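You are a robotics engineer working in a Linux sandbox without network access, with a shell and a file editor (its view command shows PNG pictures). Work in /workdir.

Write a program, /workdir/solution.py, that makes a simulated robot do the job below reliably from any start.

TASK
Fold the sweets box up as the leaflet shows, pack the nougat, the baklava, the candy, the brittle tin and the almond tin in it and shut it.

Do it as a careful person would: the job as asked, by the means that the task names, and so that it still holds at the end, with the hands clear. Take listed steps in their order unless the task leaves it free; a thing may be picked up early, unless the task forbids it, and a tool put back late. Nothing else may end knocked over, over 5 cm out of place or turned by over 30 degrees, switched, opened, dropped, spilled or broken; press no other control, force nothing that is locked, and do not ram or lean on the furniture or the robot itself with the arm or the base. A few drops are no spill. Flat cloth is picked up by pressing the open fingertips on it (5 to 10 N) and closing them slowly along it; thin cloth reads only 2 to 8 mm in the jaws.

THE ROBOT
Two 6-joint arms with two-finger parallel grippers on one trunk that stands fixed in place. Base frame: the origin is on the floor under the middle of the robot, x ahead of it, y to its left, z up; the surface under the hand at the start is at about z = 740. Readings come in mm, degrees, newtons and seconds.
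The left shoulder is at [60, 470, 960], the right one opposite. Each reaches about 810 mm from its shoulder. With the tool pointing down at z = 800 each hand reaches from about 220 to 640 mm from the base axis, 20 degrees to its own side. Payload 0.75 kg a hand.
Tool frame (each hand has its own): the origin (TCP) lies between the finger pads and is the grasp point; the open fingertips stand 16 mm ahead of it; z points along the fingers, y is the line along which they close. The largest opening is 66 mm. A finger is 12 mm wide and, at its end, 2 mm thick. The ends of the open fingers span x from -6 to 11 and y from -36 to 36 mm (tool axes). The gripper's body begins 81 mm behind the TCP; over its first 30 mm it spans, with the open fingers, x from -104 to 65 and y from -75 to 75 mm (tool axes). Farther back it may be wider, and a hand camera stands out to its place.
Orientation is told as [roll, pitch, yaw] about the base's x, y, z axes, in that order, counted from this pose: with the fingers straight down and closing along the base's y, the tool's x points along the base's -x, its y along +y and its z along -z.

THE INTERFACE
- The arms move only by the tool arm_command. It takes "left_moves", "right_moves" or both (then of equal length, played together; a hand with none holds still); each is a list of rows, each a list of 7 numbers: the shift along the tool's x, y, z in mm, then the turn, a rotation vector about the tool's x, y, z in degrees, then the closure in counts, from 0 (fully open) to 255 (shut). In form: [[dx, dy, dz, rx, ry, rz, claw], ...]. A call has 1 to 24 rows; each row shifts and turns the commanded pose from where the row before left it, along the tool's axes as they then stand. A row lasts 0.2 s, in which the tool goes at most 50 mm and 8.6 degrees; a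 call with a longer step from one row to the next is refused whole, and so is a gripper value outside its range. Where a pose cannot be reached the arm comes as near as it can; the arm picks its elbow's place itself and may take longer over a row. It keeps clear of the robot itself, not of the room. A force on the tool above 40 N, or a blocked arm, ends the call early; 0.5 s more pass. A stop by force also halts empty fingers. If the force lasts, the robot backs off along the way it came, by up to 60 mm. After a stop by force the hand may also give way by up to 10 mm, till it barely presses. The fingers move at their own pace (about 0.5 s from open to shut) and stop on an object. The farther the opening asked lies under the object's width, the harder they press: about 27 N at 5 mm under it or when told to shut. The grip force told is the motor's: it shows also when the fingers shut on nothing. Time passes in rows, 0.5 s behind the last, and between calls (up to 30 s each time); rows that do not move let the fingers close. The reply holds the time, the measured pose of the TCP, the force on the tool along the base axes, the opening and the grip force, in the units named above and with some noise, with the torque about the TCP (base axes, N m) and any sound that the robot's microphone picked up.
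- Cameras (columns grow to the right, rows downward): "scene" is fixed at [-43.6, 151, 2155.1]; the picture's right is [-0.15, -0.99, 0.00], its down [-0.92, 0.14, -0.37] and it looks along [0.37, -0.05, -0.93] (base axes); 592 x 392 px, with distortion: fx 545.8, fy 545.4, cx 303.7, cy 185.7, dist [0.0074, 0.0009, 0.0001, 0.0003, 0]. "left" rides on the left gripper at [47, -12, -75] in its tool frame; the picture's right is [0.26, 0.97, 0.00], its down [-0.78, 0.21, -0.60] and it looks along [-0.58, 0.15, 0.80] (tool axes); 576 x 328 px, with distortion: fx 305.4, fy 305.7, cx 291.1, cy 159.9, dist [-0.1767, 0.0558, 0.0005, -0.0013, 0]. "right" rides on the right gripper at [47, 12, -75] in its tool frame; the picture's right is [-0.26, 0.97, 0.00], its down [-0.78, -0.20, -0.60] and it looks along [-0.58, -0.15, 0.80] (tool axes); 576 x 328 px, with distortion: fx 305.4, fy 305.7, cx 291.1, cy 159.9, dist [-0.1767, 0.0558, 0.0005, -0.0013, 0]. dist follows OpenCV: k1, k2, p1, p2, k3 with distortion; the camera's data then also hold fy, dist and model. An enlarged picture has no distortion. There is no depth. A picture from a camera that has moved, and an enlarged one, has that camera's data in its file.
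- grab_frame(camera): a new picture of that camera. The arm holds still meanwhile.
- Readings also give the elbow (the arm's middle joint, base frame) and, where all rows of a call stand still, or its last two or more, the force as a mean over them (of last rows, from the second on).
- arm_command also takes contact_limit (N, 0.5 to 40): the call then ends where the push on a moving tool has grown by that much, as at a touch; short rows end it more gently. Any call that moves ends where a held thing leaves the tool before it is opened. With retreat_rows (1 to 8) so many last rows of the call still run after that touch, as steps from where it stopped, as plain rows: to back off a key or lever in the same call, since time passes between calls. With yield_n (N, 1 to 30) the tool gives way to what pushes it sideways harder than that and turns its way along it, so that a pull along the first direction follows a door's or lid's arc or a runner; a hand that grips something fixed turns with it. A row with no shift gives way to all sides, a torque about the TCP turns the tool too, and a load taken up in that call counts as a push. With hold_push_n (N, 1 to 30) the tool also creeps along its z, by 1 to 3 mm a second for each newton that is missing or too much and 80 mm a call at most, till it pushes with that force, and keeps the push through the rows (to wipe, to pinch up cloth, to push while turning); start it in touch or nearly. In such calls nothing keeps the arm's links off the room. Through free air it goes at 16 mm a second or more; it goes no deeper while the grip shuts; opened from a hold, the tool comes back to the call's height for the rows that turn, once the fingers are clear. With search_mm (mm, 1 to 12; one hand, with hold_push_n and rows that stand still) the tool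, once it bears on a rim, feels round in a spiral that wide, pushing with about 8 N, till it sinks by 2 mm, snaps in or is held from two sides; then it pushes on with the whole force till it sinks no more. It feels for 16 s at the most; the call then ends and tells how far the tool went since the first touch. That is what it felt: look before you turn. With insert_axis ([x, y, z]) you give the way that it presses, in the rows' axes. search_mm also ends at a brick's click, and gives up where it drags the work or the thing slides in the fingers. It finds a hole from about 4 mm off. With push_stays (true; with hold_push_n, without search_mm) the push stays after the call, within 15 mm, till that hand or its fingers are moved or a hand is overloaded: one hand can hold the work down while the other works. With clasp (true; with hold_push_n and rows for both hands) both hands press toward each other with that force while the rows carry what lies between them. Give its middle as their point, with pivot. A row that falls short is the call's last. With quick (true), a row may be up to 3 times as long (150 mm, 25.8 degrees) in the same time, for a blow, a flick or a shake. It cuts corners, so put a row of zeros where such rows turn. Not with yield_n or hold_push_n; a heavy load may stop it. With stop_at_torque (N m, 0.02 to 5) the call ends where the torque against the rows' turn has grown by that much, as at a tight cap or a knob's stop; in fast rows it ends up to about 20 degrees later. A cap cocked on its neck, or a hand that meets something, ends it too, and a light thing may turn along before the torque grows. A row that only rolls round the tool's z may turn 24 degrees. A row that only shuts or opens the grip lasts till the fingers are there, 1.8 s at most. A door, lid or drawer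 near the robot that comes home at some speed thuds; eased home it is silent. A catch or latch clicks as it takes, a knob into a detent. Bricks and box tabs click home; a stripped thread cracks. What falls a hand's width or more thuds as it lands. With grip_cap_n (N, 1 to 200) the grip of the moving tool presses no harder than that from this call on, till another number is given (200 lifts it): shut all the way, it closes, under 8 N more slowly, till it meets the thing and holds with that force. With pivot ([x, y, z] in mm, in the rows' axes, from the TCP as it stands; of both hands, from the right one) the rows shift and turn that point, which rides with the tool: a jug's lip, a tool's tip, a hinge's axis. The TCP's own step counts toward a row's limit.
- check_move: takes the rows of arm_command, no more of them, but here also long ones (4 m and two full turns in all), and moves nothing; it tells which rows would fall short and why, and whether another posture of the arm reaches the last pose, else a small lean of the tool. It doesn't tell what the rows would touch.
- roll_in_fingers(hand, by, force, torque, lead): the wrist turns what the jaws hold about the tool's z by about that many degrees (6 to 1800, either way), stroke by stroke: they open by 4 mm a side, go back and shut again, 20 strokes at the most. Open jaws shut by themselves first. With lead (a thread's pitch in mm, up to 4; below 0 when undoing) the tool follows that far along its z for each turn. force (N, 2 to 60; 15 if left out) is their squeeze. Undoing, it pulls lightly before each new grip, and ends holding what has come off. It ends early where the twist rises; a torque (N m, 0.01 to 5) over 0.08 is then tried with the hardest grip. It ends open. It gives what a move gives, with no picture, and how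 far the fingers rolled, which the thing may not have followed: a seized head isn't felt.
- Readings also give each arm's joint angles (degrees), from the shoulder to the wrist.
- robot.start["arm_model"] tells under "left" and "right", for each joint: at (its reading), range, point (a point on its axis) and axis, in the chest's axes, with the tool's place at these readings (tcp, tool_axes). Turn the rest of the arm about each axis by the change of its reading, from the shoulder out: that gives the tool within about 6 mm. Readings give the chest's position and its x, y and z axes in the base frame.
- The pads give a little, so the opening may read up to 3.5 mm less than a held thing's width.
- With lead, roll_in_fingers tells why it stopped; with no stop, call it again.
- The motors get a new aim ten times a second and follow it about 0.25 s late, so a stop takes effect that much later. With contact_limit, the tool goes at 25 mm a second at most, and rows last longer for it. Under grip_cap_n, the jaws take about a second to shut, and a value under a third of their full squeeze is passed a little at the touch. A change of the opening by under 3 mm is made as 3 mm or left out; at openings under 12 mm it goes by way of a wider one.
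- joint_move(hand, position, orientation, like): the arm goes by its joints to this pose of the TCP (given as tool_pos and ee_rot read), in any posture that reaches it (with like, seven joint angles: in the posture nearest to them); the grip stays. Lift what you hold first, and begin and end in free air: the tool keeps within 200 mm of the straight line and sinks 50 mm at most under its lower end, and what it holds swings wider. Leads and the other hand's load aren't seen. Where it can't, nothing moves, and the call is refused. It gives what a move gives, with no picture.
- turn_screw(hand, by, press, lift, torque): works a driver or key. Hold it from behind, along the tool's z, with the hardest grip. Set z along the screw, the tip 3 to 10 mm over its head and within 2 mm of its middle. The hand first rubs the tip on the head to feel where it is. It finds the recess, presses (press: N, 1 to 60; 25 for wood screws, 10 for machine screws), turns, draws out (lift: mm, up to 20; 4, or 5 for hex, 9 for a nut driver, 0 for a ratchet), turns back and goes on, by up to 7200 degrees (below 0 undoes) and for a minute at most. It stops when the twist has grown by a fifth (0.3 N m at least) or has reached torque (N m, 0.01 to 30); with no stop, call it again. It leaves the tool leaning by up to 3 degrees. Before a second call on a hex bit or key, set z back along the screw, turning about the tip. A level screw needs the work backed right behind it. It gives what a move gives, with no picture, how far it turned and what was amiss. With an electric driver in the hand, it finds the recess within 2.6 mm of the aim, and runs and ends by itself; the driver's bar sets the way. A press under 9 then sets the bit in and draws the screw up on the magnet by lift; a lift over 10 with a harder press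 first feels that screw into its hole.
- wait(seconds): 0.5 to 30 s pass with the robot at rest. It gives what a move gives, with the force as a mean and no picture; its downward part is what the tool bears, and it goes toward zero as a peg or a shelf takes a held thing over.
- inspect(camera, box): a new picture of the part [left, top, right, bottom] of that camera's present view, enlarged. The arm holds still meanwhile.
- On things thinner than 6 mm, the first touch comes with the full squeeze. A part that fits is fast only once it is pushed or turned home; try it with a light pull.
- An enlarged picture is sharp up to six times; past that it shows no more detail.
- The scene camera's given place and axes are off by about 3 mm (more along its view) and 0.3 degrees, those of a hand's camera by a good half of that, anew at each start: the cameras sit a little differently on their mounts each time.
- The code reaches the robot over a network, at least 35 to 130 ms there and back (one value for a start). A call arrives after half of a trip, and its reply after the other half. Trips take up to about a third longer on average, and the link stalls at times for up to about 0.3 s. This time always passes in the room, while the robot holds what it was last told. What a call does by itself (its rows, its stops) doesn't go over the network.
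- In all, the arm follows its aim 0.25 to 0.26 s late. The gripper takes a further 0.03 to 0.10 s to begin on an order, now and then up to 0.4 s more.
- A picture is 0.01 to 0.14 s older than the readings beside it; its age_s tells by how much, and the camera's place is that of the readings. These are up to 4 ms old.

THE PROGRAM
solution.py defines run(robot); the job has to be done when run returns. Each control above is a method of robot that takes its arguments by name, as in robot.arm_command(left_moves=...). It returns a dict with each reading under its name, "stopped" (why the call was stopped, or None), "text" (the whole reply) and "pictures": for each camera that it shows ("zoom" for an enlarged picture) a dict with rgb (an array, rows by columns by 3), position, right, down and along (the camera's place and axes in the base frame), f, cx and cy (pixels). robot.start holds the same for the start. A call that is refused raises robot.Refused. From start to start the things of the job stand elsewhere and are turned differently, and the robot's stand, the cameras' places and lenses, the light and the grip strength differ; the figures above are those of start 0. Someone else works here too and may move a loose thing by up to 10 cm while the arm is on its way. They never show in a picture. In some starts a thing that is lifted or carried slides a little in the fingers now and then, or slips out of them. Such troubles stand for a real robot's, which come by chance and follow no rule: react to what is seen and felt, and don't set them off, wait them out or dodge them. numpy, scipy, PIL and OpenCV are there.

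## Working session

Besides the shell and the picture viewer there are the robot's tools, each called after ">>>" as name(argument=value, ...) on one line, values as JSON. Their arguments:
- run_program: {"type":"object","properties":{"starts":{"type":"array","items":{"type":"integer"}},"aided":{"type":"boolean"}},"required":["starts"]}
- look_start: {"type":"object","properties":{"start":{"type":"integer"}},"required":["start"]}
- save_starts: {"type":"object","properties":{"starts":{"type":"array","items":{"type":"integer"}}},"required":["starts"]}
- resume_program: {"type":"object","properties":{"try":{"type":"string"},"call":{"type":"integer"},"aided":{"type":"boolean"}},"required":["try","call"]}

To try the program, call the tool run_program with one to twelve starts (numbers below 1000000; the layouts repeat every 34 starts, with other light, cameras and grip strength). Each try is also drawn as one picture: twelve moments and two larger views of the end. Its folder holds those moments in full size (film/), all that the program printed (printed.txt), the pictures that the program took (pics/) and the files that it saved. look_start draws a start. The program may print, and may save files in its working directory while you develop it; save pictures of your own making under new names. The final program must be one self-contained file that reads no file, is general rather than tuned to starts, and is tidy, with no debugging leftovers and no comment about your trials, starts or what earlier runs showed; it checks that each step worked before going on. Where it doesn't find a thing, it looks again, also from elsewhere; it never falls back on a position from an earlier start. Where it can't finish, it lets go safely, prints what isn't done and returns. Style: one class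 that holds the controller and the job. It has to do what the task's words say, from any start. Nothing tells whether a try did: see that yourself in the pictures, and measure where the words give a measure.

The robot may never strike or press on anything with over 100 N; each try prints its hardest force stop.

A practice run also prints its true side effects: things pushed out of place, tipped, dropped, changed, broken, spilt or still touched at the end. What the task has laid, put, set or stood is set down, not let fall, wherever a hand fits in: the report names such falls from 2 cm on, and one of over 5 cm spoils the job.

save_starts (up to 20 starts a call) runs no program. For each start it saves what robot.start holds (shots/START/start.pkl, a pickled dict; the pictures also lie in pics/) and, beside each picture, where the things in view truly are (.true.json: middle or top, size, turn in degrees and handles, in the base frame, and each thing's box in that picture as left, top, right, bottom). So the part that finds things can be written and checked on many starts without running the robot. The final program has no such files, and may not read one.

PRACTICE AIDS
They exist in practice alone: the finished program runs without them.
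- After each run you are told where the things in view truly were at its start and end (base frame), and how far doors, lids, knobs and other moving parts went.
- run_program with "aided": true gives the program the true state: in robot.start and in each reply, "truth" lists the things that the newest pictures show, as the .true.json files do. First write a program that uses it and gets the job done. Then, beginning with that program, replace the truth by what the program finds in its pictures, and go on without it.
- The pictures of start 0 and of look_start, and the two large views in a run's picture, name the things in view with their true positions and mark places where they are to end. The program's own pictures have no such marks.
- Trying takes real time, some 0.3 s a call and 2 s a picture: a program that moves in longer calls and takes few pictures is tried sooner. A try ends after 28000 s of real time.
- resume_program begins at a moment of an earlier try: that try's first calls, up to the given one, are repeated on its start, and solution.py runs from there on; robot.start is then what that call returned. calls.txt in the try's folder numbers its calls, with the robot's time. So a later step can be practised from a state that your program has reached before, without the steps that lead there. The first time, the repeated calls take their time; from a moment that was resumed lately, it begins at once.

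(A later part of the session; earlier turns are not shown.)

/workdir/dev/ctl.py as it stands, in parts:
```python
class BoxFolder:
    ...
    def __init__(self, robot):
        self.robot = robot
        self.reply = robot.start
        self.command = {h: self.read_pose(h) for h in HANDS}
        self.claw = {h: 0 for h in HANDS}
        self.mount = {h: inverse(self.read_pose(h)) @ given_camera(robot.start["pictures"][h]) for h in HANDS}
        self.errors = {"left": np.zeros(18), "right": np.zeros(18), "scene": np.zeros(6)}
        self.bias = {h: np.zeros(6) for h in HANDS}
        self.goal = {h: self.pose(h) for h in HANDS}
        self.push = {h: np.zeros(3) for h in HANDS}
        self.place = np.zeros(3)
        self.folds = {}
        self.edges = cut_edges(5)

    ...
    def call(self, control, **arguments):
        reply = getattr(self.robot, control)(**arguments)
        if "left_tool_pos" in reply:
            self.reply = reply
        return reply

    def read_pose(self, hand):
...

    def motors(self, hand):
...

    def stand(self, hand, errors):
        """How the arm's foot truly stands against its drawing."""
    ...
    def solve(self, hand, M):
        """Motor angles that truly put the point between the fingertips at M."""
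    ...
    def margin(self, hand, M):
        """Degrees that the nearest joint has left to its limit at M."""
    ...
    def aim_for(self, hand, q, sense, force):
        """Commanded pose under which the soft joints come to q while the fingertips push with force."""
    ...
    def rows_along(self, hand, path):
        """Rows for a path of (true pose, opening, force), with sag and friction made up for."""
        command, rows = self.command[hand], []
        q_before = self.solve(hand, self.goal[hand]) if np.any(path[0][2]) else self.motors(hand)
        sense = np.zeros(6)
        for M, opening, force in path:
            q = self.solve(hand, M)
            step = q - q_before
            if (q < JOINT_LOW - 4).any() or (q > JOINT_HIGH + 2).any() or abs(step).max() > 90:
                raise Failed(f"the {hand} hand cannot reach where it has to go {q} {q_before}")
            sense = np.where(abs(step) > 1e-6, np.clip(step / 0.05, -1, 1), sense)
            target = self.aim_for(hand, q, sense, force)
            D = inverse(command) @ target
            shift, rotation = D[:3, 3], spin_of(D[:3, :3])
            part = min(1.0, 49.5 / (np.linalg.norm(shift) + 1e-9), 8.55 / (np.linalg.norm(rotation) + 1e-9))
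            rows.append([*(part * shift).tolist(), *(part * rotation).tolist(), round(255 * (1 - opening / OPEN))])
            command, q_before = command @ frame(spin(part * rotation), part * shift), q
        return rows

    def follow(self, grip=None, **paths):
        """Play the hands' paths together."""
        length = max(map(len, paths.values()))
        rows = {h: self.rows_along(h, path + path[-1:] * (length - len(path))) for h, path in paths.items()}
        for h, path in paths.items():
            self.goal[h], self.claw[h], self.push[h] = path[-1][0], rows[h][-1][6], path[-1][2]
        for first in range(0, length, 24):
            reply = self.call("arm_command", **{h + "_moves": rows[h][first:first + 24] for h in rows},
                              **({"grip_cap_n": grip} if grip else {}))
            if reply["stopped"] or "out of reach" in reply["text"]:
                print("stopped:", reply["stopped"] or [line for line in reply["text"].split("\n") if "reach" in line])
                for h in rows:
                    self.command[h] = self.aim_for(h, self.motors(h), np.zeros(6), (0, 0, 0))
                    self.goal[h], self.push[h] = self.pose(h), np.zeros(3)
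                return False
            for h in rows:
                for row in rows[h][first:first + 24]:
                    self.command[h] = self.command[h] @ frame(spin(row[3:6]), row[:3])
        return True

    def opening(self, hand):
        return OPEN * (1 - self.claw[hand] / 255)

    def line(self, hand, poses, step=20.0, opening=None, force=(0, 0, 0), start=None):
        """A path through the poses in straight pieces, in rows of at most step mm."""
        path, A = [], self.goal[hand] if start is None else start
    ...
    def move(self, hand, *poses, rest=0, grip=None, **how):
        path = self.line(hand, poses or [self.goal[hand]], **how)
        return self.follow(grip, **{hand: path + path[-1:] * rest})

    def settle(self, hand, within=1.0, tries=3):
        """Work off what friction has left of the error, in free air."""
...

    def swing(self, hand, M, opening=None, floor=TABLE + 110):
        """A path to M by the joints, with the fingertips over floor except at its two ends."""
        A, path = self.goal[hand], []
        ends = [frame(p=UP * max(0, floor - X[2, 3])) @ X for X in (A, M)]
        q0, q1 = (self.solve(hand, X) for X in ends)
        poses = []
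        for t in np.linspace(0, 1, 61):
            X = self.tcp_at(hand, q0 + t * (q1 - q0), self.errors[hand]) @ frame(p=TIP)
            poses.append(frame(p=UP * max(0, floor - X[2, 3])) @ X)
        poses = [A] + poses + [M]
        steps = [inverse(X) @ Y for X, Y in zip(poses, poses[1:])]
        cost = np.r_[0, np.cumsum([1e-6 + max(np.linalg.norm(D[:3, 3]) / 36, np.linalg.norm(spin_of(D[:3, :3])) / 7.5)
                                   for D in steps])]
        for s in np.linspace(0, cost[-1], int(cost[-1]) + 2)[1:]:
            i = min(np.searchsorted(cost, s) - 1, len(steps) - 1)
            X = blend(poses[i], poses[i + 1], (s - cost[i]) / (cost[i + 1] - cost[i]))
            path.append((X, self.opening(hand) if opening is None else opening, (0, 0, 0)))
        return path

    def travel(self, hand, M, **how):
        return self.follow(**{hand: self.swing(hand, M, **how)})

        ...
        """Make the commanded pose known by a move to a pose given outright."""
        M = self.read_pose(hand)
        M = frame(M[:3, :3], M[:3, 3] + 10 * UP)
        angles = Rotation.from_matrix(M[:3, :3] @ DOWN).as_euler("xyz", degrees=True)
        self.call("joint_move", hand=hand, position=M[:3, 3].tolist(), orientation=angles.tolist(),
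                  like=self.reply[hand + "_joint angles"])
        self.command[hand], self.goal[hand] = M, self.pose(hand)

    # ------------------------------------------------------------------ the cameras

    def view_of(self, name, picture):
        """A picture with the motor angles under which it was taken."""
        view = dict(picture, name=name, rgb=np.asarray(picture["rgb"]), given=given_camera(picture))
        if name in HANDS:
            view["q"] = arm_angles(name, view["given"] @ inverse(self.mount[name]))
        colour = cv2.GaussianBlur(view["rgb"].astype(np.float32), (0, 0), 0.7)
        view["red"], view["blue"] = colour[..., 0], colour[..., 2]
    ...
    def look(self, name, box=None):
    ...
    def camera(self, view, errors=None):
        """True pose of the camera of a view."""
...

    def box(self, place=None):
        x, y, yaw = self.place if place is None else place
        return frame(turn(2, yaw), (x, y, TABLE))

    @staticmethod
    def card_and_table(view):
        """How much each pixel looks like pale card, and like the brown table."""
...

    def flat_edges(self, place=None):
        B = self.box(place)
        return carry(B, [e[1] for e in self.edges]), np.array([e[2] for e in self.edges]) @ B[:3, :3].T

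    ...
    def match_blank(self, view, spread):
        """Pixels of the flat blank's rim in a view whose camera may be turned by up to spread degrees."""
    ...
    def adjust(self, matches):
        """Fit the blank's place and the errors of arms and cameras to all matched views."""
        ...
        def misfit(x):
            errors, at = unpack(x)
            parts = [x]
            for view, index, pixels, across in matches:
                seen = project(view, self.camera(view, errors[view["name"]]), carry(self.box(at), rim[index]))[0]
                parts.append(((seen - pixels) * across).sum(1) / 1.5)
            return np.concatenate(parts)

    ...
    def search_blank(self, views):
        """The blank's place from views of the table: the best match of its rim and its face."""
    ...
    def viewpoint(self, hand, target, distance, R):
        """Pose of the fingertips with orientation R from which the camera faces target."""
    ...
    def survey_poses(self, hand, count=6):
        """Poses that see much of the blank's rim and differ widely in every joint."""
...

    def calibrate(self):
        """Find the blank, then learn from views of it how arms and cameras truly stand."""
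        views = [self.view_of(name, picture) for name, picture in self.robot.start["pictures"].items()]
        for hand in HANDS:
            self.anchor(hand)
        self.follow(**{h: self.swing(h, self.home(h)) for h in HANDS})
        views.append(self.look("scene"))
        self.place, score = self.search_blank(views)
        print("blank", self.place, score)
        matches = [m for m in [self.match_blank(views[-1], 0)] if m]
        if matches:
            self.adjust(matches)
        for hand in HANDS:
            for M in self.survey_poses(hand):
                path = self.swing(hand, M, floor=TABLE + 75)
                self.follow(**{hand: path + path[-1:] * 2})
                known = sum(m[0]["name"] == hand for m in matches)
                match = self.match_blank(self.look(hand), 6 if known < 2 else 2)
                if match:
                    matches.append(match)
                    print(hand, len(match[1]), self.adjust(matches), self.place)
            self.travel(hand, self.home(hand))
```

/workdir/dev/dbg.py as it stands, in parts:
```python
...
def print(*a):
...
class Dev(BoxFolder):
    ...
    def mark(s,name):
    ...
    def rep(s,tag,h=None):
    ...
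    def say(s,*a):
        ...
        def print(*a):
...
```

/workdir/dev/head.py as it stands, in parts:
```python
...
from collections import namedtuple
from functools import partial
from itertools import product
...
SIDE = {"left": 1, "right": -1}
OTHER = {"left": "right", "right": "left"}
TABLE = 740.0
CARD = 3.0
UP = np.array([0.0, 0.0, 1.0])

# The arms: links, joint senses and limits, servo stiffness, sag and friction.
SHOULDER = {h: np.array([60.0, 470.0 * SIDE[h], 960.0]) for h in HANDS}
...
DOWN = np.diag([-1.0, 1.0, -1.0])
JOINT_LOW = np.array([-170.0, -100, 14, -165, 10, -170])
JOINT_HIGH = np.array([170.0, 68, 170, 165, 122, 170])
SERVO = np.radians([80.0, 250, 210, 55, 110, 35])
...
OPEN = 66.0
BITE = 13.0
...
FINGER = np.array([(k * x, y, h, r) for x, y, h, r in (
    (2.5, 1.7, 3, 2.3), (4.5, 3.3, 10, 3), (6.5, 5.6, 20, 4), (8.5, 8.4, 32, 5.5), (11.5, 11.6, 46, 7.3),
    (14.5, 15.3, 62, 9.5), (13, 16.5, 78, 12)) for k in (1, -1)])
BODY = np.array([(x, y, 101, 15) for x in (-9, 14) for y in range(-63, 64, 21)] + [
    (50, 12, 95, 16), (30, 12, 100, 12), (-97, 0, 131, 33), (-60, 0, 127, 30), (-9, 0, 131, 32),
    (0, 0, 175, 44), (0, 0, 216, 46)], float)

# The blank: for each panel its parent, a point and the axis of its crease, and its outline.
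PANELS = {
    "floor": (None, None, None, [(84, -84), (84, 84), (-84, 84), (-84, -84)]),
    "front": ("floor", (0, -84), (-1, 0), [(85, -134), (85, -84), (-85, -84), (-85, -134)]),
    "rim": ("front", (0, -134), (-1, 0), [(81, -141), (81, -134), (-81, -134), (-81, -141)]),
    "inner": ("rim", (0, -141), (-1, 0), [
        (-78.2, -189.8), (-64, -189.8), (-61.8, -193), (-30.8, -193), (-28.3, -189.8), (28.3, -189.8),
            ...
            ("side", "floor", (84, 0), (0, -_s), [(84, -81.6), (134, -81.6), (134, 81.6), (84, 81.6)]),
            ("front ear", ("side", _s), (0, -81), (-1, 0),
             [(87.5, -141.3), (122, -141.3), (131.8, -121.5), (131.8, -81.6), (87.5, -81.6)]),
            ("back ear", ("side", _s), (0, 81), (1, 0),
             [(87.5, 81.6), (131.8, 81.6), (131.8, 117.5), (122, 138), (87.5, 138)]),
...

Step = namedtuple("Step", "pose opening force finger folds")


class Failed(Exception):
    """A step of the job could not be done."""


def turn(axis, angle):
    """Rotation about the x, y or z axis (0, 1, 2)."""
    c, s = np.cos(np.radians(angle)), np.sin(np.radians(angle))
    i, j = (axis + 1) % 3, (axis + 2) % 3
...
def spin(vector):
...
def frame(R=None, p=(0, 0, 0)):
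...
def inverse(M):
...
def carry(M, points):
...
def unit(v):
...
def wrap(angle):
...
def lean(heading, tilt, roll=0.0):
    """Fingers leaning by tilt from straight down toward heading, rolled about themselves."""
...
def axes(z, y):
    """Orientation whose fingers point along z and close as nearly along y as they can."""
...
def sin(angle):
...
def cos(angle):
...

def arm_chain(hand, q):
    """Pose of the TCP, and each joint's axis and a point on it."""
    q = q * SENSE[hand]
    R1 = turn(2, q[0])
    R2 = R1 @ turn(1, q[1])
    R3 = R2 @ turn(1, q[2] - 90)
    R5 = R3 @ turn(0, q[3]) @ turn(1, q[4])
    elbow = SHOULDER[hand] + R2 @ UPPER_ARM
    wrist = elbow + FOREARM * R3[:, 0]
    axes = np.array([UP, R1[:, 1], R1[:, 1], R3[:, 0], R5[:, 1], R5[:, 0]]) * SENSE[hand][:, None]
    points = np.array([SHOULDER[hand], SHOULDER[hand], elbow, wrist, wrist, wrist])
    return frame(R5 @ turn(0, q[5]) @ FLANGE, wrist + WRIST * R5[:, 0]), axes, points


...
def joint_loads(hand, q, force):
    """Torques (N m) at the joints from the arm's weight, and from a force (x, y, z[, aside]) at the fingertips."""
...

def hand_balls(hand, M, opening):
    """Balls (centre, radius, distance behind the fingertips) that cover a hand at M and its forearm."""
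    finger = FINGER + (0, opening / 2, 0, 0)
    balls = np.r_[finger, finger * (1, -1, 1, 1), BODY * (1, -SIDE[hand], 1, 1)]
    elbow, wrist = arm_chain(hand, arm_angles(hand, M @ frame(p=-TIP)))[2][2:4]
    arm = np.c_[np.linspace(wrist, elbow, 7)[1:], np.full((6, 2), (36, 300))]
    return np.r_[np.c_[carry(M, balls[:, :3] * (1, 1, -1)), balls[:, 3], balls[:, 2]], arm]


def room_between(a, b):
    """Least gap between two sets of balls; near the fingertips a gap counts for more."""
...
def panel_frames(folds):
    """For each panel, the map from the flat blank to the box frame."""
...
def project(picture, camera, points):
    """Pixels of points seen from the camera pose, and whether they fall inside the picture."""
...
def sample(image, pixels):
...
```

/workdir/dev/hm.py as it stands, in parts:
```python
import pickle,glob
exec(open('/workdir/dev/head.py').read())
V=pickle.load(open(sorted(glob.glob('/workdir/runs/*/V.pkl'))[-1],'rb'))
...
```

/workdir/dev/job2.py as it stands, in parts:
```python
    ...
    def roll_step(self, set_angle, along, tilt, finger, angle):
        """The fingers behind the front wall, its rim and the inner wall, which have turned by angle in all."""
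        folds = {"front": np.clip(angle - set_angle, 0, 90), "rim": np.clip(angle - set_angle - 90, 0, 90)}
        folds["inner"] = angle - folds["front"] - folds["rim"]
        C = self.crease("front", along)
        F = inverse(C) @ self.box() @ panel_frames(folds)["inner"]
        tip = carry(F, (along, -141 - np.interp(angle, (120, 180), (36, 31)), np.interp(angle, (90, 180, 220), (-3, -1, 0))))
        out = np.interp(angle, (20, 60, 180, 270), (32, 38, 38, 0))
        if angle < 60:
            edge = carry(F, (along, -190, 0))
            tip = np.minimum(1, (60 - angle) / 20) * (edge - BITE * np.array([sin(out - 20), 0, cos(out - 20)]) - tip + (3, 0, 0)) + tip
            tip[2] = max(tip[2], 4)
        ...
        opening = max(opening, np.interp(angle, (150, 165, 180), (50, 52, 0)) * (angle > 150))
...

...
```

```bash
cd /workdir && mkdir -p old && cp dev/*.py old/ && python3 - <<'E'
t=open('dev/head.py').read()
t=t.replace('''

Step = namedtuple("Step", "pose opening force finger folds")
''','''
RIM = (0.0, -80.0, 53.5)

# The sweets: the hand on their side, their size, and their place in the box, in the order of packing.
Sweet = namedtuple("Sweet", "hand size round slot")
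SWEETS = {
    "baklava": Sweet("left", (50, 42, 21), False, (-32, -42)),
    "nougat": Sweet("left", (55, 40, 20), False, (-31, 4)),
    "candy": Sweet("left", (56, 36, 20), False, (-31, 47)),
    "brittle tin": Sweet("right", (50, 50, 20), True, (35, -28)),
    "almond tin": Sweet("right", (50, 50, 20), True, (35, 32)),
}

# One moment of a fold: where the hand is, how it pushes and with which finger, and how the card then stands.
Step = namedtuple("Step", "pose opening force finger folds")
''')
t=t.replace('''    """A step of the job could not be done."""
''','''    """A step of the job could not be done."""


class Stopped(Failed):
    """The robot ended a move early."""
''')
t=t.replace('''def arm_chain(''','''def on_table(place, height=0.0):
    return frame(turn(2, place[2]), (place[0], place[1], TABLE + height))


def arm_chain(''')
open('dev/head.py','w').write(t)

t=open('dev/ctl.py').read()
t=t.replace('''        self.place = np.zeros(3)
        self.folds = {}
''','''        self.adrift = True
        self.place = np.zeros(3)
        self.folds = {name: 0.0 for name in PANELS}
        self.sweets = {}
        self.near_edge, self.far_edge = 320.0, 612.0
''')
a=t.index('    def follow(');b=t.index('    def opening(')
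t=t[:a]+'''    def follow(self, grip=None, **paths):
        """Play the hands' paths together."""
        length = max(map(len, paths.values()))
        rows = {h: self.rows_along(h, path + path[-1:] * (length - len(path))) for h, path in paths.items()}
        for first in range(0, length, 24):
            part = {h: rows[h][first:first + 24] for h in rows}
            reply = self.call("arm_command", **{h + "_moves": part[h] for h in part},
                              **({"grip_cap_n": grip} if grip else {}))
            self.claw.update({h: part[h][-1][6] for h in part})
            if reply["stopped"] or "out of reach" in reply["text"]:
                self.adrift = True
                for h in HANDS:
                    self.command[h] = self.aim_for(h, self.motors(h), np.zeros(6), (0, 0, 0))
                    self.goal[h], self.push[h] = self.pose(h), np.zeros(3)
                raise Stopped(reply["stopped"] or "a pose is out of reach")
            for h in part:
                for row in part[h]:
                    self.command[h] = self.command[h] @ frame(spin(row[3:6]), row[:3])
        for h, path in paths.items():
            self.goal[h], self.push[h] = path[-1][0], np.array(path[-1][2], float)

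    def width(self, hand):
        return self.reply[hand + "_gripper_width"]

'''+t[b:]
t=t.replace('''raise Failed(f"the {hand} hand cannot reach where it has to go {q} {q_before}")''','''raise Failed(f"the {hand} hand cannot reach where it has to go")''')
t=t.replace("        self.follow(grip, **{hand: path + path[-1:] * rest})","XX").replace("        return self.follow(grip, **{hand: path + path[-1:] * rest})","        self.follow(grip, **{hand: path + path[-1:] * rest})")
t=t.replace("    def swing(self, hand, M, opening=None, floor=TABLE + 110):","    def swing(self, hand, M, opening, floor):")
t=t.replace("path.append((X, self.opening(hand) if opening is None else opening, (0, 0, 0)))","path.append((X, opening, (0, 0, 0)))")
a=t.index('    def travel(');b=t.index('    # ------------------------------------------------------------------ the cameras')
t=t[:a]+'''    def route(self, hand, M, opening, lowest=90, load=None):
        """The lowest swing to M that clears the box and the other hand, with the room that it leaves."""
        things, other = self.standing(self.folds) + self.lying(load), self.balls(OTHER[hand])
        best = (-np.inf, None)
        for floor in range(lowest, 320, 45):
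            path = self.swing(hand, M, opening, TABLE + floor)
            if min(self.margin(hand, X) for X, _, _ in path) < -2:
                continue
            balls = [hand_balls(hand, X, max(opening, self.width(hand)), load) for X, _, _ in path[:-1] or path]
            room = min(min(self.room(b, things), room_between(b, other) - 10) for b in balls)
            if room > best[0] + 2:
                best = (room, path)
            if room > 16:
                break
        if best[1] is None:
            raise Failed(f"the {hand} hand has no way to where it has to go")
        return best

    def travel(self, hand, M, opening, **how):
        room, path = self.route(hand, M, opening, **how)
        if room < 5: print('tight route', hand, round(room, 1))  #dev
        self.follow(**{hand: path})

    def balls(self, hand):
        return hand_balls(hand, self.pose(hand), self.width(hand))

    def back_off(self, M, distance):
        return frame(p=distance * unit(UP - M[:3, 2])) @ M

    def anchor(self):
        """Make the commanded poses known by small moves to poses given outright."""
        for hand in HANDS:
            M = frame(p=10 * UP) @ self.read_pose(hand)
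            angles = Rotation.from_matrix(M[:3, :3] @ DOWN).as_euler("xyz", degrees=True)
            self.call("joint_move", hand=hand, position=M[:3, 3].tolist(), orientation=angles.tolist(),
                      like=self.reply[hand + "_joint angles"])
            self.command[hand], self.goal[hand] = M, self.pose(hand)
        self.adrift = False

    def lookout(self, hand):
        """Where a hand waits, with its camera on the box."""
        return self.viewpoint(hand, carry(self.box(), (0, 45, 0)), 440, lean(-55 * SIDE[hand] - 15 * SIDE[hand], 6))

    def withdraw(self):
        """Let go of whatever the hands touch and draw them back."""
        for hand in sorted(HANDS, key=lambda h: np.linalg.norm(self.push[h])):
            for _ in range(3):
                M = self.pose(hand)
                if M[2, 3] > TABLE + 150 and not self.push[hand].any():
                    break
                try:
                    self.goal[hand], self.push[hand] = M, np.zeros(3)
                    self.move(hand, opening=min(OPEN, self.width(hand) + 8), grip=200, rest=1)
                    self.move(hand, M @ frame(p=(0, 0, -30)), self.back_off(M, 75), step=12)
                    break
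                except Failed:
                    continue

    def stand_by(self):
        """Bring both hands to their lookouts."""
        routes = {h: self.route(h, self.lookout(h), OPEN)[0] for h in HANDS}
        for hand in sorted(HANDS, key=lambda h: -routes[h]):
            if np.linalg.norm((inverse(self.lookout(hand)) @ self.goal[hand] - np.eye(4)) * (90, 90, 90, 1)) > 25:
                self.travel(hand, self.back_off(self.lookout(hand), 10), self.opening(hand))
                self.move(hand, self.lookout(hand), opening=OPEN, grip=200, rest=1)
        if self.adrift:
            self.anchor()

'''+t[b:]
t=t.replace('''    def box(self, place=None):
        x, y, yaw = self.place if place is None else place
        return frame(turn(2, yaw), (x, y, TABLE))
''','''    def box(self):
        return on_table(self.place)
''')
t=t.replace('''    def flat_edges(self, place=None):
        B = self.box(place)''','''    def flat_edges(self):
        B = self.box()''')
t=t.replace("carry(self.box(at), rim[index])","carry(on_table(at), rim[index])")
a=t.index('    def calibrate(')
t=t[:a]+'''    def calibrate(self):
        """Find the blank, then learn from views of it how arms and cameras truly stand."""
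        views = [self.view_of(name, picture) for name, picture in self.robot.start["pictures"].items()]
        aside = {h: frame(lean(-35 * SIDE[h], 0), (340, 290 * SIDE[h], 930)) for h in HANDS}
        self.anchor()
        self.follow(**{h: self.swing(h, aside[h], OPEN, TABLE) for h in HANDS})
        views.append(self.look("scene"))
        self.place, score = self.search_blank(views)
        print("blank", self.place, score)  #dev
        matches = [m for m in [self.match_blank(views[-1], 0)] if m]
        if matches:
            self.adjust(matches)
        for hand in HANDS:
            for M in self.survey_poses(hand):
                path = self.swing(hand, M, OPEN, TABLE + 75)
                self.follow(**{hand: path + path[-1:] * 2})
                known = sum(m[0]["name"] == hand for m in matches)
                views.append(self.look(hand))
                match = self.match_blank(views[-1], 6 if known < 2 else 2)
                if match:
                    matches.append(match)
                    misfit = self.adjust(matches)
            self.follow(**{hand: self.swing(hand, aside[hand], OPEN, TABLE + 110)})
        print("calibrated", [m[0]["name"][0] for m in matches], round(misfit, 2), self.place)  #dev
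        self.measure_table(views)

    def measure_table(self, views):
        """Map the bare table top, and find its near edge and how far it is clear beyond the blank."""
        ground = np.stack([*np.meshgrid(GRID, GRID - 750, indexing="ij"), np.full((len(GRID),) * 2, TABLE)], -1)
        bare = np.zeros(ground.shape[:2], np.uint8)
        for view in views:
            pixels, seen = project(view, self.camera(view), ground)
            bare |= seen & (sample(self.card_and_table(view)[1], pixels) > 0.8)
        for panel in PANELS.values():
            outline = carry(self.box(), np.c_[panel[3], np.zeros(len(panel[3]))])[:, :2] + (0, 750)
            cv2.fillPoly(bare, [np.int32(outline[:, ::-1] / GRID[1] + 0.5)], 2)
        self.bare = cv2.morphologyEx(np.uint8(bare > 0), cv2.MORPH_CLOSE, np.ones((3, 3), np.uint8))
        beside = abs(GRID - 750) < 450
        top = ((bare == 1)[:, beside].sum(1) / (bare != 2)[:, beside].sum(1)) > 0.4
        clear = self.bare[:, abs(GRID - 740) < 200].mean(1) > 0.95
        middle = int(self.place[0] / GRID[1])
        self.near_edge = min(GRID[np.flatnonzero(~top[:middle])[-1] + 1], self.place[0] - 120)
        self.far_edge = max(GRID[middle + np.flatnonzero(~clear[middle:])[0]] - 5, self.place[0] + 140, 610)
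        print("table", self.near_edge, self.far_edge)  #dev
'''
open('dev/ctl.py','w').write(t)
t=open('dev/head.py').read()
t=t.replace('UP = np.array([0.0, 0.0, 1.0])\n','UP = np.array([0.0, 0.0, 1.0])\nGRID = np.arange(0.0, 1500.0, 5.0)\n')
t=t.replace('''def hand_balls(hand, M, opening):
    """Balls (centre, radius, distance behind the fingertips) that cover a hand at M and its forearm."""
    finger = FINGER + (0, opening / 2, 0, 0)
    balls = np.r_[finger, finger * (1, -1, 1, 1), BODY * (1, -SIDE[hand], 1, 1)]
''','''def hand_balls(hand, M, opening, load=None):
    """Balls (centre, radius, distance behind the fingertips) that cover a hand at M, its load and its forearm."""
    finger = FINGER + (0, opening / 2, 0, 0)
    balls = np.r_[finger, finger * (1, -1, 1, 1), BODY * (1, -SIDE[hand], 1, 1), LOAD[:4 if load else 0]]
''')
t=t.replace('''# The blank: for each''','''LOAD = np.array([(x, y, 3, 16) for x in (-12, 12) for y in (-16, 16)], float)

# The blank: for each''').replace("float)\n\nLOAD","float)\nLOAD")
open('dev/head.py','w').write(t)
E
cat > dev/job.py <<'E'

    # ------------------------------------------------------------------ planning

    def standing(self, folds, skip=()):
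        """The panels that are off the table, as blocks (map from the base frame, low corner, high corner)."""
        found = []
        for name, F in panel_frames(folds).items():
            outline = np.array(PANELS[name][3], float)
            if name not in skip and carry(F, np.c_[outline, 0 * outline[:, 0]])[:, 2].max() > 4:
                found.append((inverse(self.box() @ F), np.r_[outline.min(0), 0], np.r_[outline.max(0), CARD]))
        return found

    def lying(self, skip=None):
        """The sweets as blocks."""
        return [(inverse(on_table(place)), size * (-0.5, -0.5, 0), size * (0.5, 0.5, 1) + CARD * UP)
                for name, place in self.sweets.items() if name != skip for size in [np.array(SWEETS[name].size)]]

    def room(self, balls, blocks, touching=()):
        """Least gap from a hand to table, trunk, easel and blocks; the fingers may touch the last named."""
        centre, radius, depth = balls[:, :3], balls[:, 3], balls[:, 4]
        x, z = centre[:, 0], centre[:, 2]
        weight = np.maximum(1, 70 / (depth + 20))
        gaps = [(z - radius - TABLE - CARD)[depth > 40],
                (np.hypot(np.maximum(x - 165, 0), np.maximum(825 - z, 0)) - radius)[depth < 200],
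                np.maximum(self.far_edge + 0.2 * (z - TABLE) - x, abs(centre[:, 1]) - 330) - radius]
        for group, part in ((blocks, depth > 0), (touching, depth > 70)):
            for F, low, high in group:
                p = carry(F, centre)
                gaps.append(((np.linalg.norm(p - np.clip(p, low, high), axis=1) - radius) * weight)[part])
        return min(gap.min() for gap in gaps)

    def slack(self, hand, poses, forces=(0, 0, 0)):
        """Degrees that the nearest joint has left along poses at which the fingertips push with forces."""
        q = np.array([self.solve(hand, M) for M in poses])
        if abs(np.diff(q, axis=0, prepend=q[:1])).max() > 100 or (q > JOINT_HIGH).any() or (q < JOINT_LOW).any():
            return -1.0
        if np.any(forces):
            forces = np.broadcast_to(forces, (len(q), 3))
            q = np.r_[q, q + [joint_loads(hand, *pair)[1] / SERVO for pair in zip(q, forces)]]
        low, high = (q - JOINT_LOW) * (1, 1, 1, 1, 0.4, 0.5), (JOINT_HIGH - q) * (1, 1, 1, 1, 1, 0.5)
        return min(low.min(), high.min())

    def tips_on(self, spot, R):
        """Pose with orientation R whose fingertips' lower edge is at a spot of the box."""
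        edge = 4.5 * np.sign(R[2, 0]) * (abs(R[2, 0]) > 0.1)
        return frame(R, carry(self.box(), spot)) @ frame(p=(edge, 0, 0))

    def holds(self, hand, spots, scenes, force, rolls=(0, 180)):
        """Ways to press the fingertips on one of the spots, as (room, worth, pose, opening, balls), best first."""
        found = []
        for (spot, worth), heading, tilt, roll in product(spots, range(-110, 31, 20), (0, 15, 25, 35, 45), rolls):
            M = self.tips_on(spot, lean(heading * SIDE[hand], tilt, roll))
            slack = self.slack(hand, [M], force)
            if slack > 2:
                for opening in (OPEN, 40) if spot[2] == CARD else (0,):
                    balls = hand_balls(hand, M, opening)
                    room = min(self.room(balls[balls[:, 4] > 15], scene) for scene in scenes)
                    found.append((min(slack * 2, room, 18), worth - tilt / 15 + opening / 15, M, opening, balls))
        return sorted(found, key=lambda o: -o[0] - o[1])

    @staticmethod
    def pair(works, holds):
        """The way to work and the way to hold that suit each other best, as (merit, room, work, hold)."""
        best = (-np.inf, -np.inf, None, None)
        for work, hold in product(works, holds):
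            if min(work[0], hold[0]) + work[1] + hold[1] > best[0]:
                room = min(work[0], hold[0], room_between(work[-1], hold[-1]) - 10)
                best = max(best, (room + work[1] + hold[1], room, work, hold), key=lambda b: b[0])
        return best

    def plan(self, courses, marks, spots, moving):
        """Choose among (hand, worth, course) and among the spots where the other hand may hold the card."""
        family = set(moving) | {n for n in PANELS if PANELS[n][0] in moving}
        others, choices = self.standing(self.folds, family) + self.lying(), []
        own = [self.standing({**self.folds, **courses[0][2](u).folds}, set(PANELS) - family) for u in marks]
        for hand in sorted({c[0] for c in courses}):
            works = []
            for _, worth, course in (c for c in courses if c[0] == hand):
                steps = [course(u) for u in marks]
                slack = self.slack(hand, [s.pose for s in steps], [1.5 * s.force for s in steps])
                if slack > 2:
                    balls = [hand_balls(hand, step.pose, step.opening) for step in steps]
                    room = min(self.room(b, others, o) for b, o in zip(balls, own))
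                    works.append((min(2 * slack, room, 18), worth, hand, course, np.vstack(balls)))
            holds = self.holds(OTHER[hand], spots, [others + o for o in own], -21 * UP)
            choices.append(self.pair(sorted(works, key=lambda o: -o[0] - o[1]), holds))
        _, room, work, hold = max(choices, key=lambda c: c[0])
        if room < -2:
            raise Failed(f"there is no room for both hands at the {title(moving[0])}")
        print('plan', title(moving[0]), round(room, 1), np.round(work[:2], 1), work[2], work[3](marks[0]).pose[:3, 2], np.round(hold[:2], 1), carry(inverse(self.box()), hold[2][:3, 3]), hold[2][:3, 2], hold[3])  #dev
        return work[2], work[3], hold[2], hold[3]

    # ------------------------------------------------------------------ working on the card

    def press_down(self, hand, M, opening, force):
        """Put the fingertips on the card and keep them pressed."""
        self.travel(hand, self.back_off(M, 65), opening)
        self.move(hand, frame(p=6 * UP) @ M, step=12)
        self.settle(hand)
        self.follow(**{hand: self.line(hand, [M], step=3) + [(M, opening, -6 * UP)]})
        self.goal[hand] = M = self.pose(hand)
        self.follow(**{hand: [(M, opening, force * k) for k in (0.6, 0.85, 1)]})
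        self.say('press', hand)
        short = -force[2] - self.reply[hand + "_contact_force"][2]
        if abs(short) > 3:
            self.follow(**{hand: [(M, opening, force - np.clip(0.8 * short, -6, 6) * UP)]})

    def let_up(self, hand):
        M = self.goal[hand]
        path = [(M, self.opening(hand), self.push[hand] * k) for k in (0.6, 0.3, 0)]
        self.follow(**{hand: path + self.line(hand, [frame(p=8 * UP) @ M, self.back_off(M, 70)], step=15)})

    def play(self, hand, steps, gain=1.0, grip=None):
        path = [(s.pose, s.opening, (*(gain * s.force), s.finger * s.opening / 2)) for s in steps]
        self.follow(grip, **{hand: path})

    def engage(self, hand, step, hold, spread, opening=0):
        """Hold the card down with the other hand and bring the working one to its first step."""
        push = unit(step.force * (1, 1, 0))
        wide = frame(p=-push * (3 if opening else 7)) @ step.pose
        self.travel(hand, self.back_off(wide, 120), max(opening, step.opening))
        self.press_down(OTHER[hand], hold, spread, -2 * push - 21 * UP)
        self.move(hand, self.back_off(wide, 55 if opening else 25), step=20)
        self.move(hand, wide, step=8)
        self.settle(hand, 1.5)
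        self.move(hand, step.pose, step=4, opening=step.opening)

    def steer(self, hand, course, start, goal, stride=12):
        """Push along a course, by as much force as it takes to keep up; tells how far it got, and the gain."""
        marks = np.arange(start, goal + 20.0)
        track = np.array([carry(s.pose, (0, s.finger * s.opening / 2, 0)) for s in map(course, marks)])
        at, gain, finger = start, 1.0, course(start).finger
        for _ in range(40):
            aim = min(goal + 1, at + stride)
            self.play(hand, [course((at + aim) / 2), course(aim)], gain)
            miss = np.linalg.norm(track - carry(self.pose(hand), (0, finger * self.width(hand) / 2, 0)), axis=1)
            at = marks[miss.argmin()]
            gain = max(0.4, gain + 0.04 * (aim - at))
            self.say(f'aim {aim:.0f} got {at:.0f} off {miss.min():.1f} gain {gain:.2f}', hand)
            if at >= goal - 1 or gain > 2.6 or miss.min() > 9:
                break
        self.rep(f'got {at:.0f} off {miss.min():.1f} gain {gain:.2f}', hand)
        return at, gain

    def ease(self, hand, course, at, gain):
        """Let a bent panel spring back gently, and take both hands off."""
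        rest = 0.65 * (at - 17)
        self.folds.update(course(rest + 5).folds)
        self.follow(**{hand: [(s.pose, s.opening, (*(max(0, 0.7 * gain * (u - rest) / (at - rest)) * s.force), 0))
                              for u in np.linspace(at, rest - 6, 10) for s in [course(u)]]})
        self.say('eased', hand)
        self.move(hand, opening=min(OPEN, self.opening(hand) + 12))
        self.move(hand, self.goal[hand] @ frame(p=(0, 0, -45)), self.back_off(self.goal[hand], 85), step=15)
        self.let_up(OTHER[hand])

    def drag(self, goal):
        """Slide the flat blank toward a place, with both open fingertips pressed on it."""
        def poses(option):
            return [on_table(p) @ frame(p=(0, 60, CARD)) @ frame(lean(*option[1:])) for p in (self.place, goal)]

        def merit(option):
            room = min(self.room(hand_balls(option[0], M, OPEN), self.lying()) for M in poses(option))
            return min(2 * self.slack(option[0], poses(option), -8 * UP), room, 20) - option[2] / 5

        best = max(product(HANDS, range(0, 360, 15), (0, 15, 30), (0, 180)), key=merit)
        hand, (A, B) = best[0], poses(best)
        self.travel(hand, frame(p=20 * UP) @ A, OPEN)
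        self.move(hand, frame(p=3 * UP) @ A, step=5)
        self.move(hand, A, force=-7 * UP, rest=1)
        self.move(hand, B, step=4, force=-7 * UP, rest=2)
        self.rep('dragged', hand)
        self.place = np.array(goal, float)
        self.let_up(hand)

    def crease(self, name, along):
        """Frame of a crease on the table: x runs out over the flat panel, y along the crease."""
        _, point, axis, _ = PANELS[name]
        axis = np.r_[axis, 0.0]
        return self.box() @ frame(np.c_[np.cross(UP, axis), -axis, UP], np.r_[point, 0] + along * abs(axis))

    @staticmethod
    def pinch_pose(C, tilt, finger, x, z, angle, width):
        """Pose with the inner fingertip at x, z by a crease, rolled inward by angle."""
        R = turn(1, -angle) @ turn(0, tilt) @ axes(-UP, (finger, 0, 0))
        return C @ frame(R, (x, 0, z + 4.5 * abs(sin(tilt)))) @ frame(p=(0, finger * width / 2, 0))

    def pinch(self, name, height, middle, roll=42, press=18):
        """Start a fold: one fingertip pins the crease, the other takes the edge, and the hand rolls inward."""
        width = height * cos(self.folds[name]) + 2.5
        level, wide = -np.degrees(np.arctan2(2.6, width)), width + 5
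        blocks = self.standing(self.folds, [name] + [n for n in PANELS if PANELS[n][0] == name]) + self.lying()
        other = {h: self.balls(OTHER[h]) for h in HANDS}

        def merit(option):
            hand, along, tilt, finger = option
            poses = [self.pinch_pose(self.crease(name, middle + along), tilt, finger, -2, z, a, width)
                     for z, a in ((60, 0), (CARD, 0), (CARD, roll / 2), (CARD, roll))]
            slack = self.slack(hand, poses, -press * UP)
            balls = [hand_balls(hand, M, wide) for M in poses] if slack > 0 else []
            room = min([min(self.room(b, blocks), room_between(b, other[hand])) for b in balls] or [-99])
            return min(2 * slack, room, 16) - abs(tilt) / 4 - abs(along) / 15 + slack / 20

        best = max(product(HANDS, (-25, 0, 25), range(-30, 31, 10), (1, -1)), key=merit)
        if merit(best) < -8:
            raise Failed(f"there is no room to pinch the {title(name)}")
        print('pinch', title(name), best, round(merit(best), 1))  #dev
        hand, along, tilt, finger = best
        C = self.crease(name, middle + along)
        pose = partial(self.pinch_pose, C, tilt, finger)
        self.travel(hand, pose(-2, 25, level, wide), wide)
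        self.move(hand, pose(-2, 9, level, wide), step=8)
        self.settle(hand)
        self.follow(**{hand: self.line(hand, [pose(-2, CARD + 1, level, wide)], step=4)
                       + [(pose(-2, CARD, level, wide), wide, (0, 0, -0.6 * press, 0))]})
        self.move(hand, pose(-2, CARD, level, width), force=(0, 0, -press, -0.4 * finger * width),
                  opening=0, grip=16, rest=6)
        width = self.width(hand)
        x = carry(inverse(C) @ self.pose(hand), (0, -finger * width / 2, 0))[0]
        self.rep(f'shut x {x:.1f} g {self.reply[hand+"_finger_force"]}', hand)
        self.goal[hand] = pose(x, CARD, level, width)
        self.move(hand, pose(x, CARD, level + roll, width), force=(0, 0, -press, -finger * width / 2), step=5, rest=1)
        self.rep(f'roll {np.degrees(np.arccos(-self.pose(hand)[2,2])):.1f}', hand)
        self.call("wait", seconds=7)
        wide = min(OPEN, self.width(hand) + 18)
        self.move(hand, pose(x, CARD, level + roll - 7, wide), force=(0, 0, -press / 3, -finger * wide / 2),
                  opening=wide, rest=1)
        self.folds[name] = 25.0
        self.move(hand, *(pose(x - 2, CARD + z, level + roll / 3, OPEN) for z in (6, 60)), opening=OPEN, grip=200)

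    @staticmethod
    def bend_step(name, height, C, out, tilt, finger, angle):
        """One finger's inner face behind a panel that stands at angle."""
        along, normal = np.array([cos(angle), 0, sin(angle)]), np.array([sin(angle), 0, -cos(angle)])
        out = np.interp(angle, (40, 100), (out, min(out, 5)))
        up = along if angle > 84 - out else np.array([sin(out + 6), 0, cos(out + 6)])
        tip = height * along + CARD / 2 * (normal + UP) - BITE * up
        tip[2] = max(tip[2], 4 + 4.5 * abs(sin(tilt)))
        opening = np.interp(angle, (30, 90), (36, 22))
        R = turn(1, out) @ turn(0, tilt) @ axes(-UP, (finger, 0, 0))
        lever = np.interp(angle, (75, 90), (height, height - BITE))
        rise = np.interp(angle, (15, 60, 90, 160), (35, 5, 0, -70))
        force = C[:3, :3] @ np.array([-cos(rise), 0, sin(rise)]) * 4.4 * height / lever / sin(angle + rise)
        return Step(C @ frame(R, tip) @ frame(p=(0, -finger * opening / 2, 0)), opening, force, finger, {name: angle})

    def bend(self, name, height, middle, goal):
        """Fold a half raised panel over to goal while the other hand holds the card down."""
        start = self.folds[name]
        courses = [(hand, out / 4 - abs(tilt) / 10,
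                    partial(self.bend_step, name, height, self.crease(name, middle + along), out, tilt, finger))
                   for hand, along, out, tilt, finger in product(
                       HANDS, (-15, 15), (12, 20, 28), (-40, -30, -15, 0, 15, 30, 40), (1, -1))]
        C = inverse(self.box()) @ self.crease(name, middle)
        spots = [(carry(C, (-d, a, CARD)).round(3), -d / 12 - abs(a) / 25) for d in (85, 110) for a in (-45, 0, 45)]
        hand, course, *hold = self.plan(courses, np.linspace(start, goal, 5), spots, [name])
        self.engage(hand, course(start), *hold)
        at, gain = self.steer(hand, course, start, goal)
        self.call("wait", seconds=10)
        self.rep("dwelt", hand)
        self.ease(hand, course, at, gain)

    def ear_step(self, name, tilted, finger, angle):
        """One finger's inner face low behind an ear that has turned by angle."""
        end = np.sign(PANELS[name][1][1])
        F = self.box() @ panel_frames({**self.folds, name: angle})[name]
        inward = unit(F[:3, 2] * (1, 1, 0))
        facing = turn(2, name[1] * end * np.interp(angle, (0, 150), (8, -12))) @ inward
        R = axes(tilted[:, 2], -finger * facing)
        tip = carry(F, (94.5 * name[1], np.interp(angle, (60, 140), (128, 133)) * end, -0.5))
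        tip[2] = TABLE + np.interp(angle, (20, 60), (17, 11))
        opening = np.interp(angle, (120, 150), (9, 5)) + 38 * max(0, tilted[:, 2] @ inward)
        return Step(frame(R, tip) @ frame(p=(0, -finger * opening / 2, 0)), opening, 1.5 * inward, finger,
                    {name: angle})

    def tuck(self, name, goal):
        """Turn an ear inward."""
        start, inward = self.folds[name], -name[1] * self.box()[:3, 0]
        away = -np.sign(PANELS[name][1][1])
        aslant = unit(inward + away * self.box()[:3, 1])
        courses = [(hand, -tilt / 4 + 40 * min(0, R[:, 2] @ inward, R[:, 2] @ aslant),
                    partial(self.ear_step, name, R, finger))
                   for hand in HANDS for heading, tilt in [(0, 0), *product((-60, -90, -120), (8, 16, 24))]
                   for R in [lean(heading * SIDE[hand], tilt)] for finger in (1, -1)]
        spots = [((0, d, CARD), -d / 12) for d in (10, 30)] if away > 0 else [(RIM, 0)]
        hand, course, *hold = self.plan(courses, np.linspace(start, goal, 5), spots, [name])
        self.engage(hand, course(start), *hold, opening=26)
        at, gain = self.steer(hand, course, start, goal, 18)
        self.call("wait", seconds=10)
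        self.rep("dwelt", hand)
        self.ease(hand, course, at, gain)

    def roll_step(self, preset, along, tilt, finger, angle):
        """The fingers behind the front wall, its rim and the inner wall, which have turned by angle in all."""
        folds = {"front": np.clip(angle - preset, 0, 90), "rim": np.clip(angle - preset - 90, 0, 90)}
        folds["inner"] = angle - folds["front"] - folds["rim"]
        C = self.crease("front", along)
        F = inverse(C) @ self.box() @ panel_frames(folds)["inner"]
        tip = carry(F, (along, -141 - np.interp(angle, (120, 180), (36, 31)),
                        np.interp(angle, (90, 180, 220), (-3, -1, 0))))
        out = np.interp(angle, (20, 60, 180, 270), (32, 38, 38, 0))
        if angle < 60:
            under = carry(F, (along, -190, 0)) - BITE * np.array([sin(out - 20), 0, cos(out - 20)]) + (3, 0, 0)
            tip += min(1, (60 - angle) / 20) * (under - tip)
            tip[2] = max(tip[2], 4)
        opening = np.interp(angle, (70, 150), (0, 50)) if angle < 165 else (CARD / 2 - tip[0]) / cos(out)
        opening = max(opening, np.interp(angle, (150, 165, 180), (50, 52, 0)) * (angle > 150))
        rise = np.interp(angle, (15, 60, 105, 180, 225, 270), (45, 25, 0, -55, -40, -20))
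        size = np.interp(angle, (15, 100, 115, 180, 270), (2.5, 2.5, 5, 7, 6))
        R = turn(1, out) @ turn(0, tilt) @ axes(-UP, (-finger, 0, 0))
        force = C[:3, :3] @ np.array([-cos(rise), 0, sin(rise)]) * size
        return Step(C @ frame(R, tip) @ frame(p=(0, -finger * opening / 2, 0)), opening, force, finger, folds)

    def pressers(self, hand, balls):
        """The best way for a hand to press on the rim beside the other one, as (room, pose)."""
        far = np.sign(cos(self.place[2]))
        spots = [((x * far, -78, 57), -abs(x + 55) / 15) for x in (-65, -50)]
        holds = self.holds(hand, spots, [self.lying()], -28 * UP, (90, 270))
        holds = [(room, worth + 8 * abs(M[:3, 0] @ self.box()[:3, 1]), M, b) for room, worth, M, _, b in holds]
        _, room, _, hold = self.pair([(18, 0, balls)], sorted(holds, key=lambda o: -o[0] - o[1]))
        return room, hold and hold[2]

    def roll_over(self):
        """Raise the front wall, roll the inner wall over the ears and press its tabs into their slots."""
        start = self.folds["front"] + self.folds["rim"] + self.folds["inner"]
        preset, along = start - self.folds["front"], 25 * np.sign(cos(self.place[2]))
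        hand, other = self.front_hand(), OTHER[self.front_hand()]
        courses = []
        for tilt, finger in product((-20, -10, 0, 10, 20), (1, -1)):
            course = partial(self.roll_step, preset, along, tilt, finger)
            room = self.pressers(other, hand_balls(hand, course(270).pose, 10))[0]
            courses.append((hand, min(room, 12) - abs(tilt) / 3, course))
        spots = [((0, d, CARD), -d / 12) for d in (20, 40)]
        marks = [u for u in (start, 60, 105, 150, 190, 230, 270) if u >= start]
        hand, course, *hold = self.plan(courses, marks, spots, ["front", "rim"])
        self.engage(hand, course(start), *hold)
        at, gain = self.steer(hand, course, start, 180)
        if at < 172:
            self.ease(hand, course, at, gain)
            return
        for first in range(185, 270, 30):
            with suppress(Stopped):
                self.play(hand, [course(u) for u in range(first, first + 30, 5)])
            self.say(f'v {first}', hand)
        self.folds.update(front=90.0, rim=58.0, inner=120.0)
        self.let_up(other)
        self.latch(hand, course(270).pose)

    def latch(self, hand, M):
        """With the doubled wall between one hand's fingers, press on its rim with the other till the tabs click."""
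        other = OTHER[hand]
        for force in (26, 31, 34):
            for grip in (12, 12, 5):
                with suppress(Stopped):
                    self.move(hand, M, opening=0, grip=grip, rest=4)
                self.say(f'squeeze {grip}', hand)
            self.place[:2] += self.box()[:2, 1] * (carry(inverse(self.box()), self.pose(hand)[:3, 3])[1] + 80.5)
            self.rep(f'squeezed {self.place}', hand)
            room, P = self.pressers(other, self.balls(hand))
            print('presser', round(room, 1), P[:3, 2])  #dev
            if room < -2:
                raise Failed("there is no room to press on the rim")
            self.heard = ""
            self.press_down(other, P, 0, -(force - 6) * UP)
            for push in (force, force, force + 2):
                self.follow(**{other: [(self.goal[other], 0, self.push[other] * (1, 1, 0) - push * UP)] * 4})
                self.follow(3, **{hand: [(M, 0, (0, 0, 0))] * 8})
                self.rep(f'press {self.heard} w {self.width(hand)}', other)
                if self.heard.count("click") > 1:
                    break
            self.call("wait", seconds=3)
            self.let_up(other)
            if "click" in self.heard:
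                break
        self.folds.update(front=90.0, rim=82.0, inner=97.0)
        self.move(hand, opening=28, grip=200, rest=2)
        self.move(hand, M @ frame(p=(0, 0, -60)), step=15)

    def front_hand(self):
        return "right" if cos(self.place[2]) > 0 else "left"

    def lift_step(self, name, along, out, finger, angle):
        """The fingers on a wing of the lid, which has risen by angle."""
        folds = {"back": angle, "lid": 0}
        F = self.box() @ panel_frames({**self.folds, **folds})[name]
        R = self.box()[:3, :3] @ turn(0, 0.7 * angle - out) @ axes(-UP, (finger, 0, 0))
        return Step(frame(R, carry(F, (103 * name[1], along, CARD / 2))), 26, F[:3, 1] * angle / 35, 0, folds)

    def lift_lid(self, goal=70):
        """Take the lid by a wing and raise it, so that a hand can get behind it."""
        start = self.folds["back"]
        courses = [(hand, -abs(out - 30) / 10, partial(self.lift_step, ("wing", s), along, out, finger))
                   for hand, s, along, out, finger in product(HANDS, (1, -1), (195, 215), (20, 30, 40), (1, -1))]
        spots = [((x, y, CARD), y / 10) for x in (-30, 0, 30) for y in (-20, 10)]
        hand, course, *hold = self.plan(courses, np.linspace(start, goal, 4), spots, ["back", "lid"])
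        self.travel(hand, course(start).pose @ frame(p=(0, 0, -70)), 26)
        self.press_down(OTHER[hand], *hold, -21 * UP)
        self.move(hand, course(start).pose, step=12)
        self.move(hand, opening=0, grip=12, rest=5)
        self.play(hand, [course(u)._replace(opening=0) for u in np.linspace(start, goal, 17)[1:]])
        self.rep('up', hand)
        self.call("wait", seconds=8)
        self.play(hand, [course(u)._replace(opening=0) for u in np.linspace(goal, 0.45 * goal, 9)], 0)
        self.folds.update(back=0.4 * goal, lid=0.0)
        self.move(hand, opening=26, grip=200, rest=1)
        self.move(hand, self.goal[hand] @ frame(p=(0, 0, -50)), step=15)
        self.let_up(OTHER[hand])

    def lid_step(self, R, rest, reach, angle):
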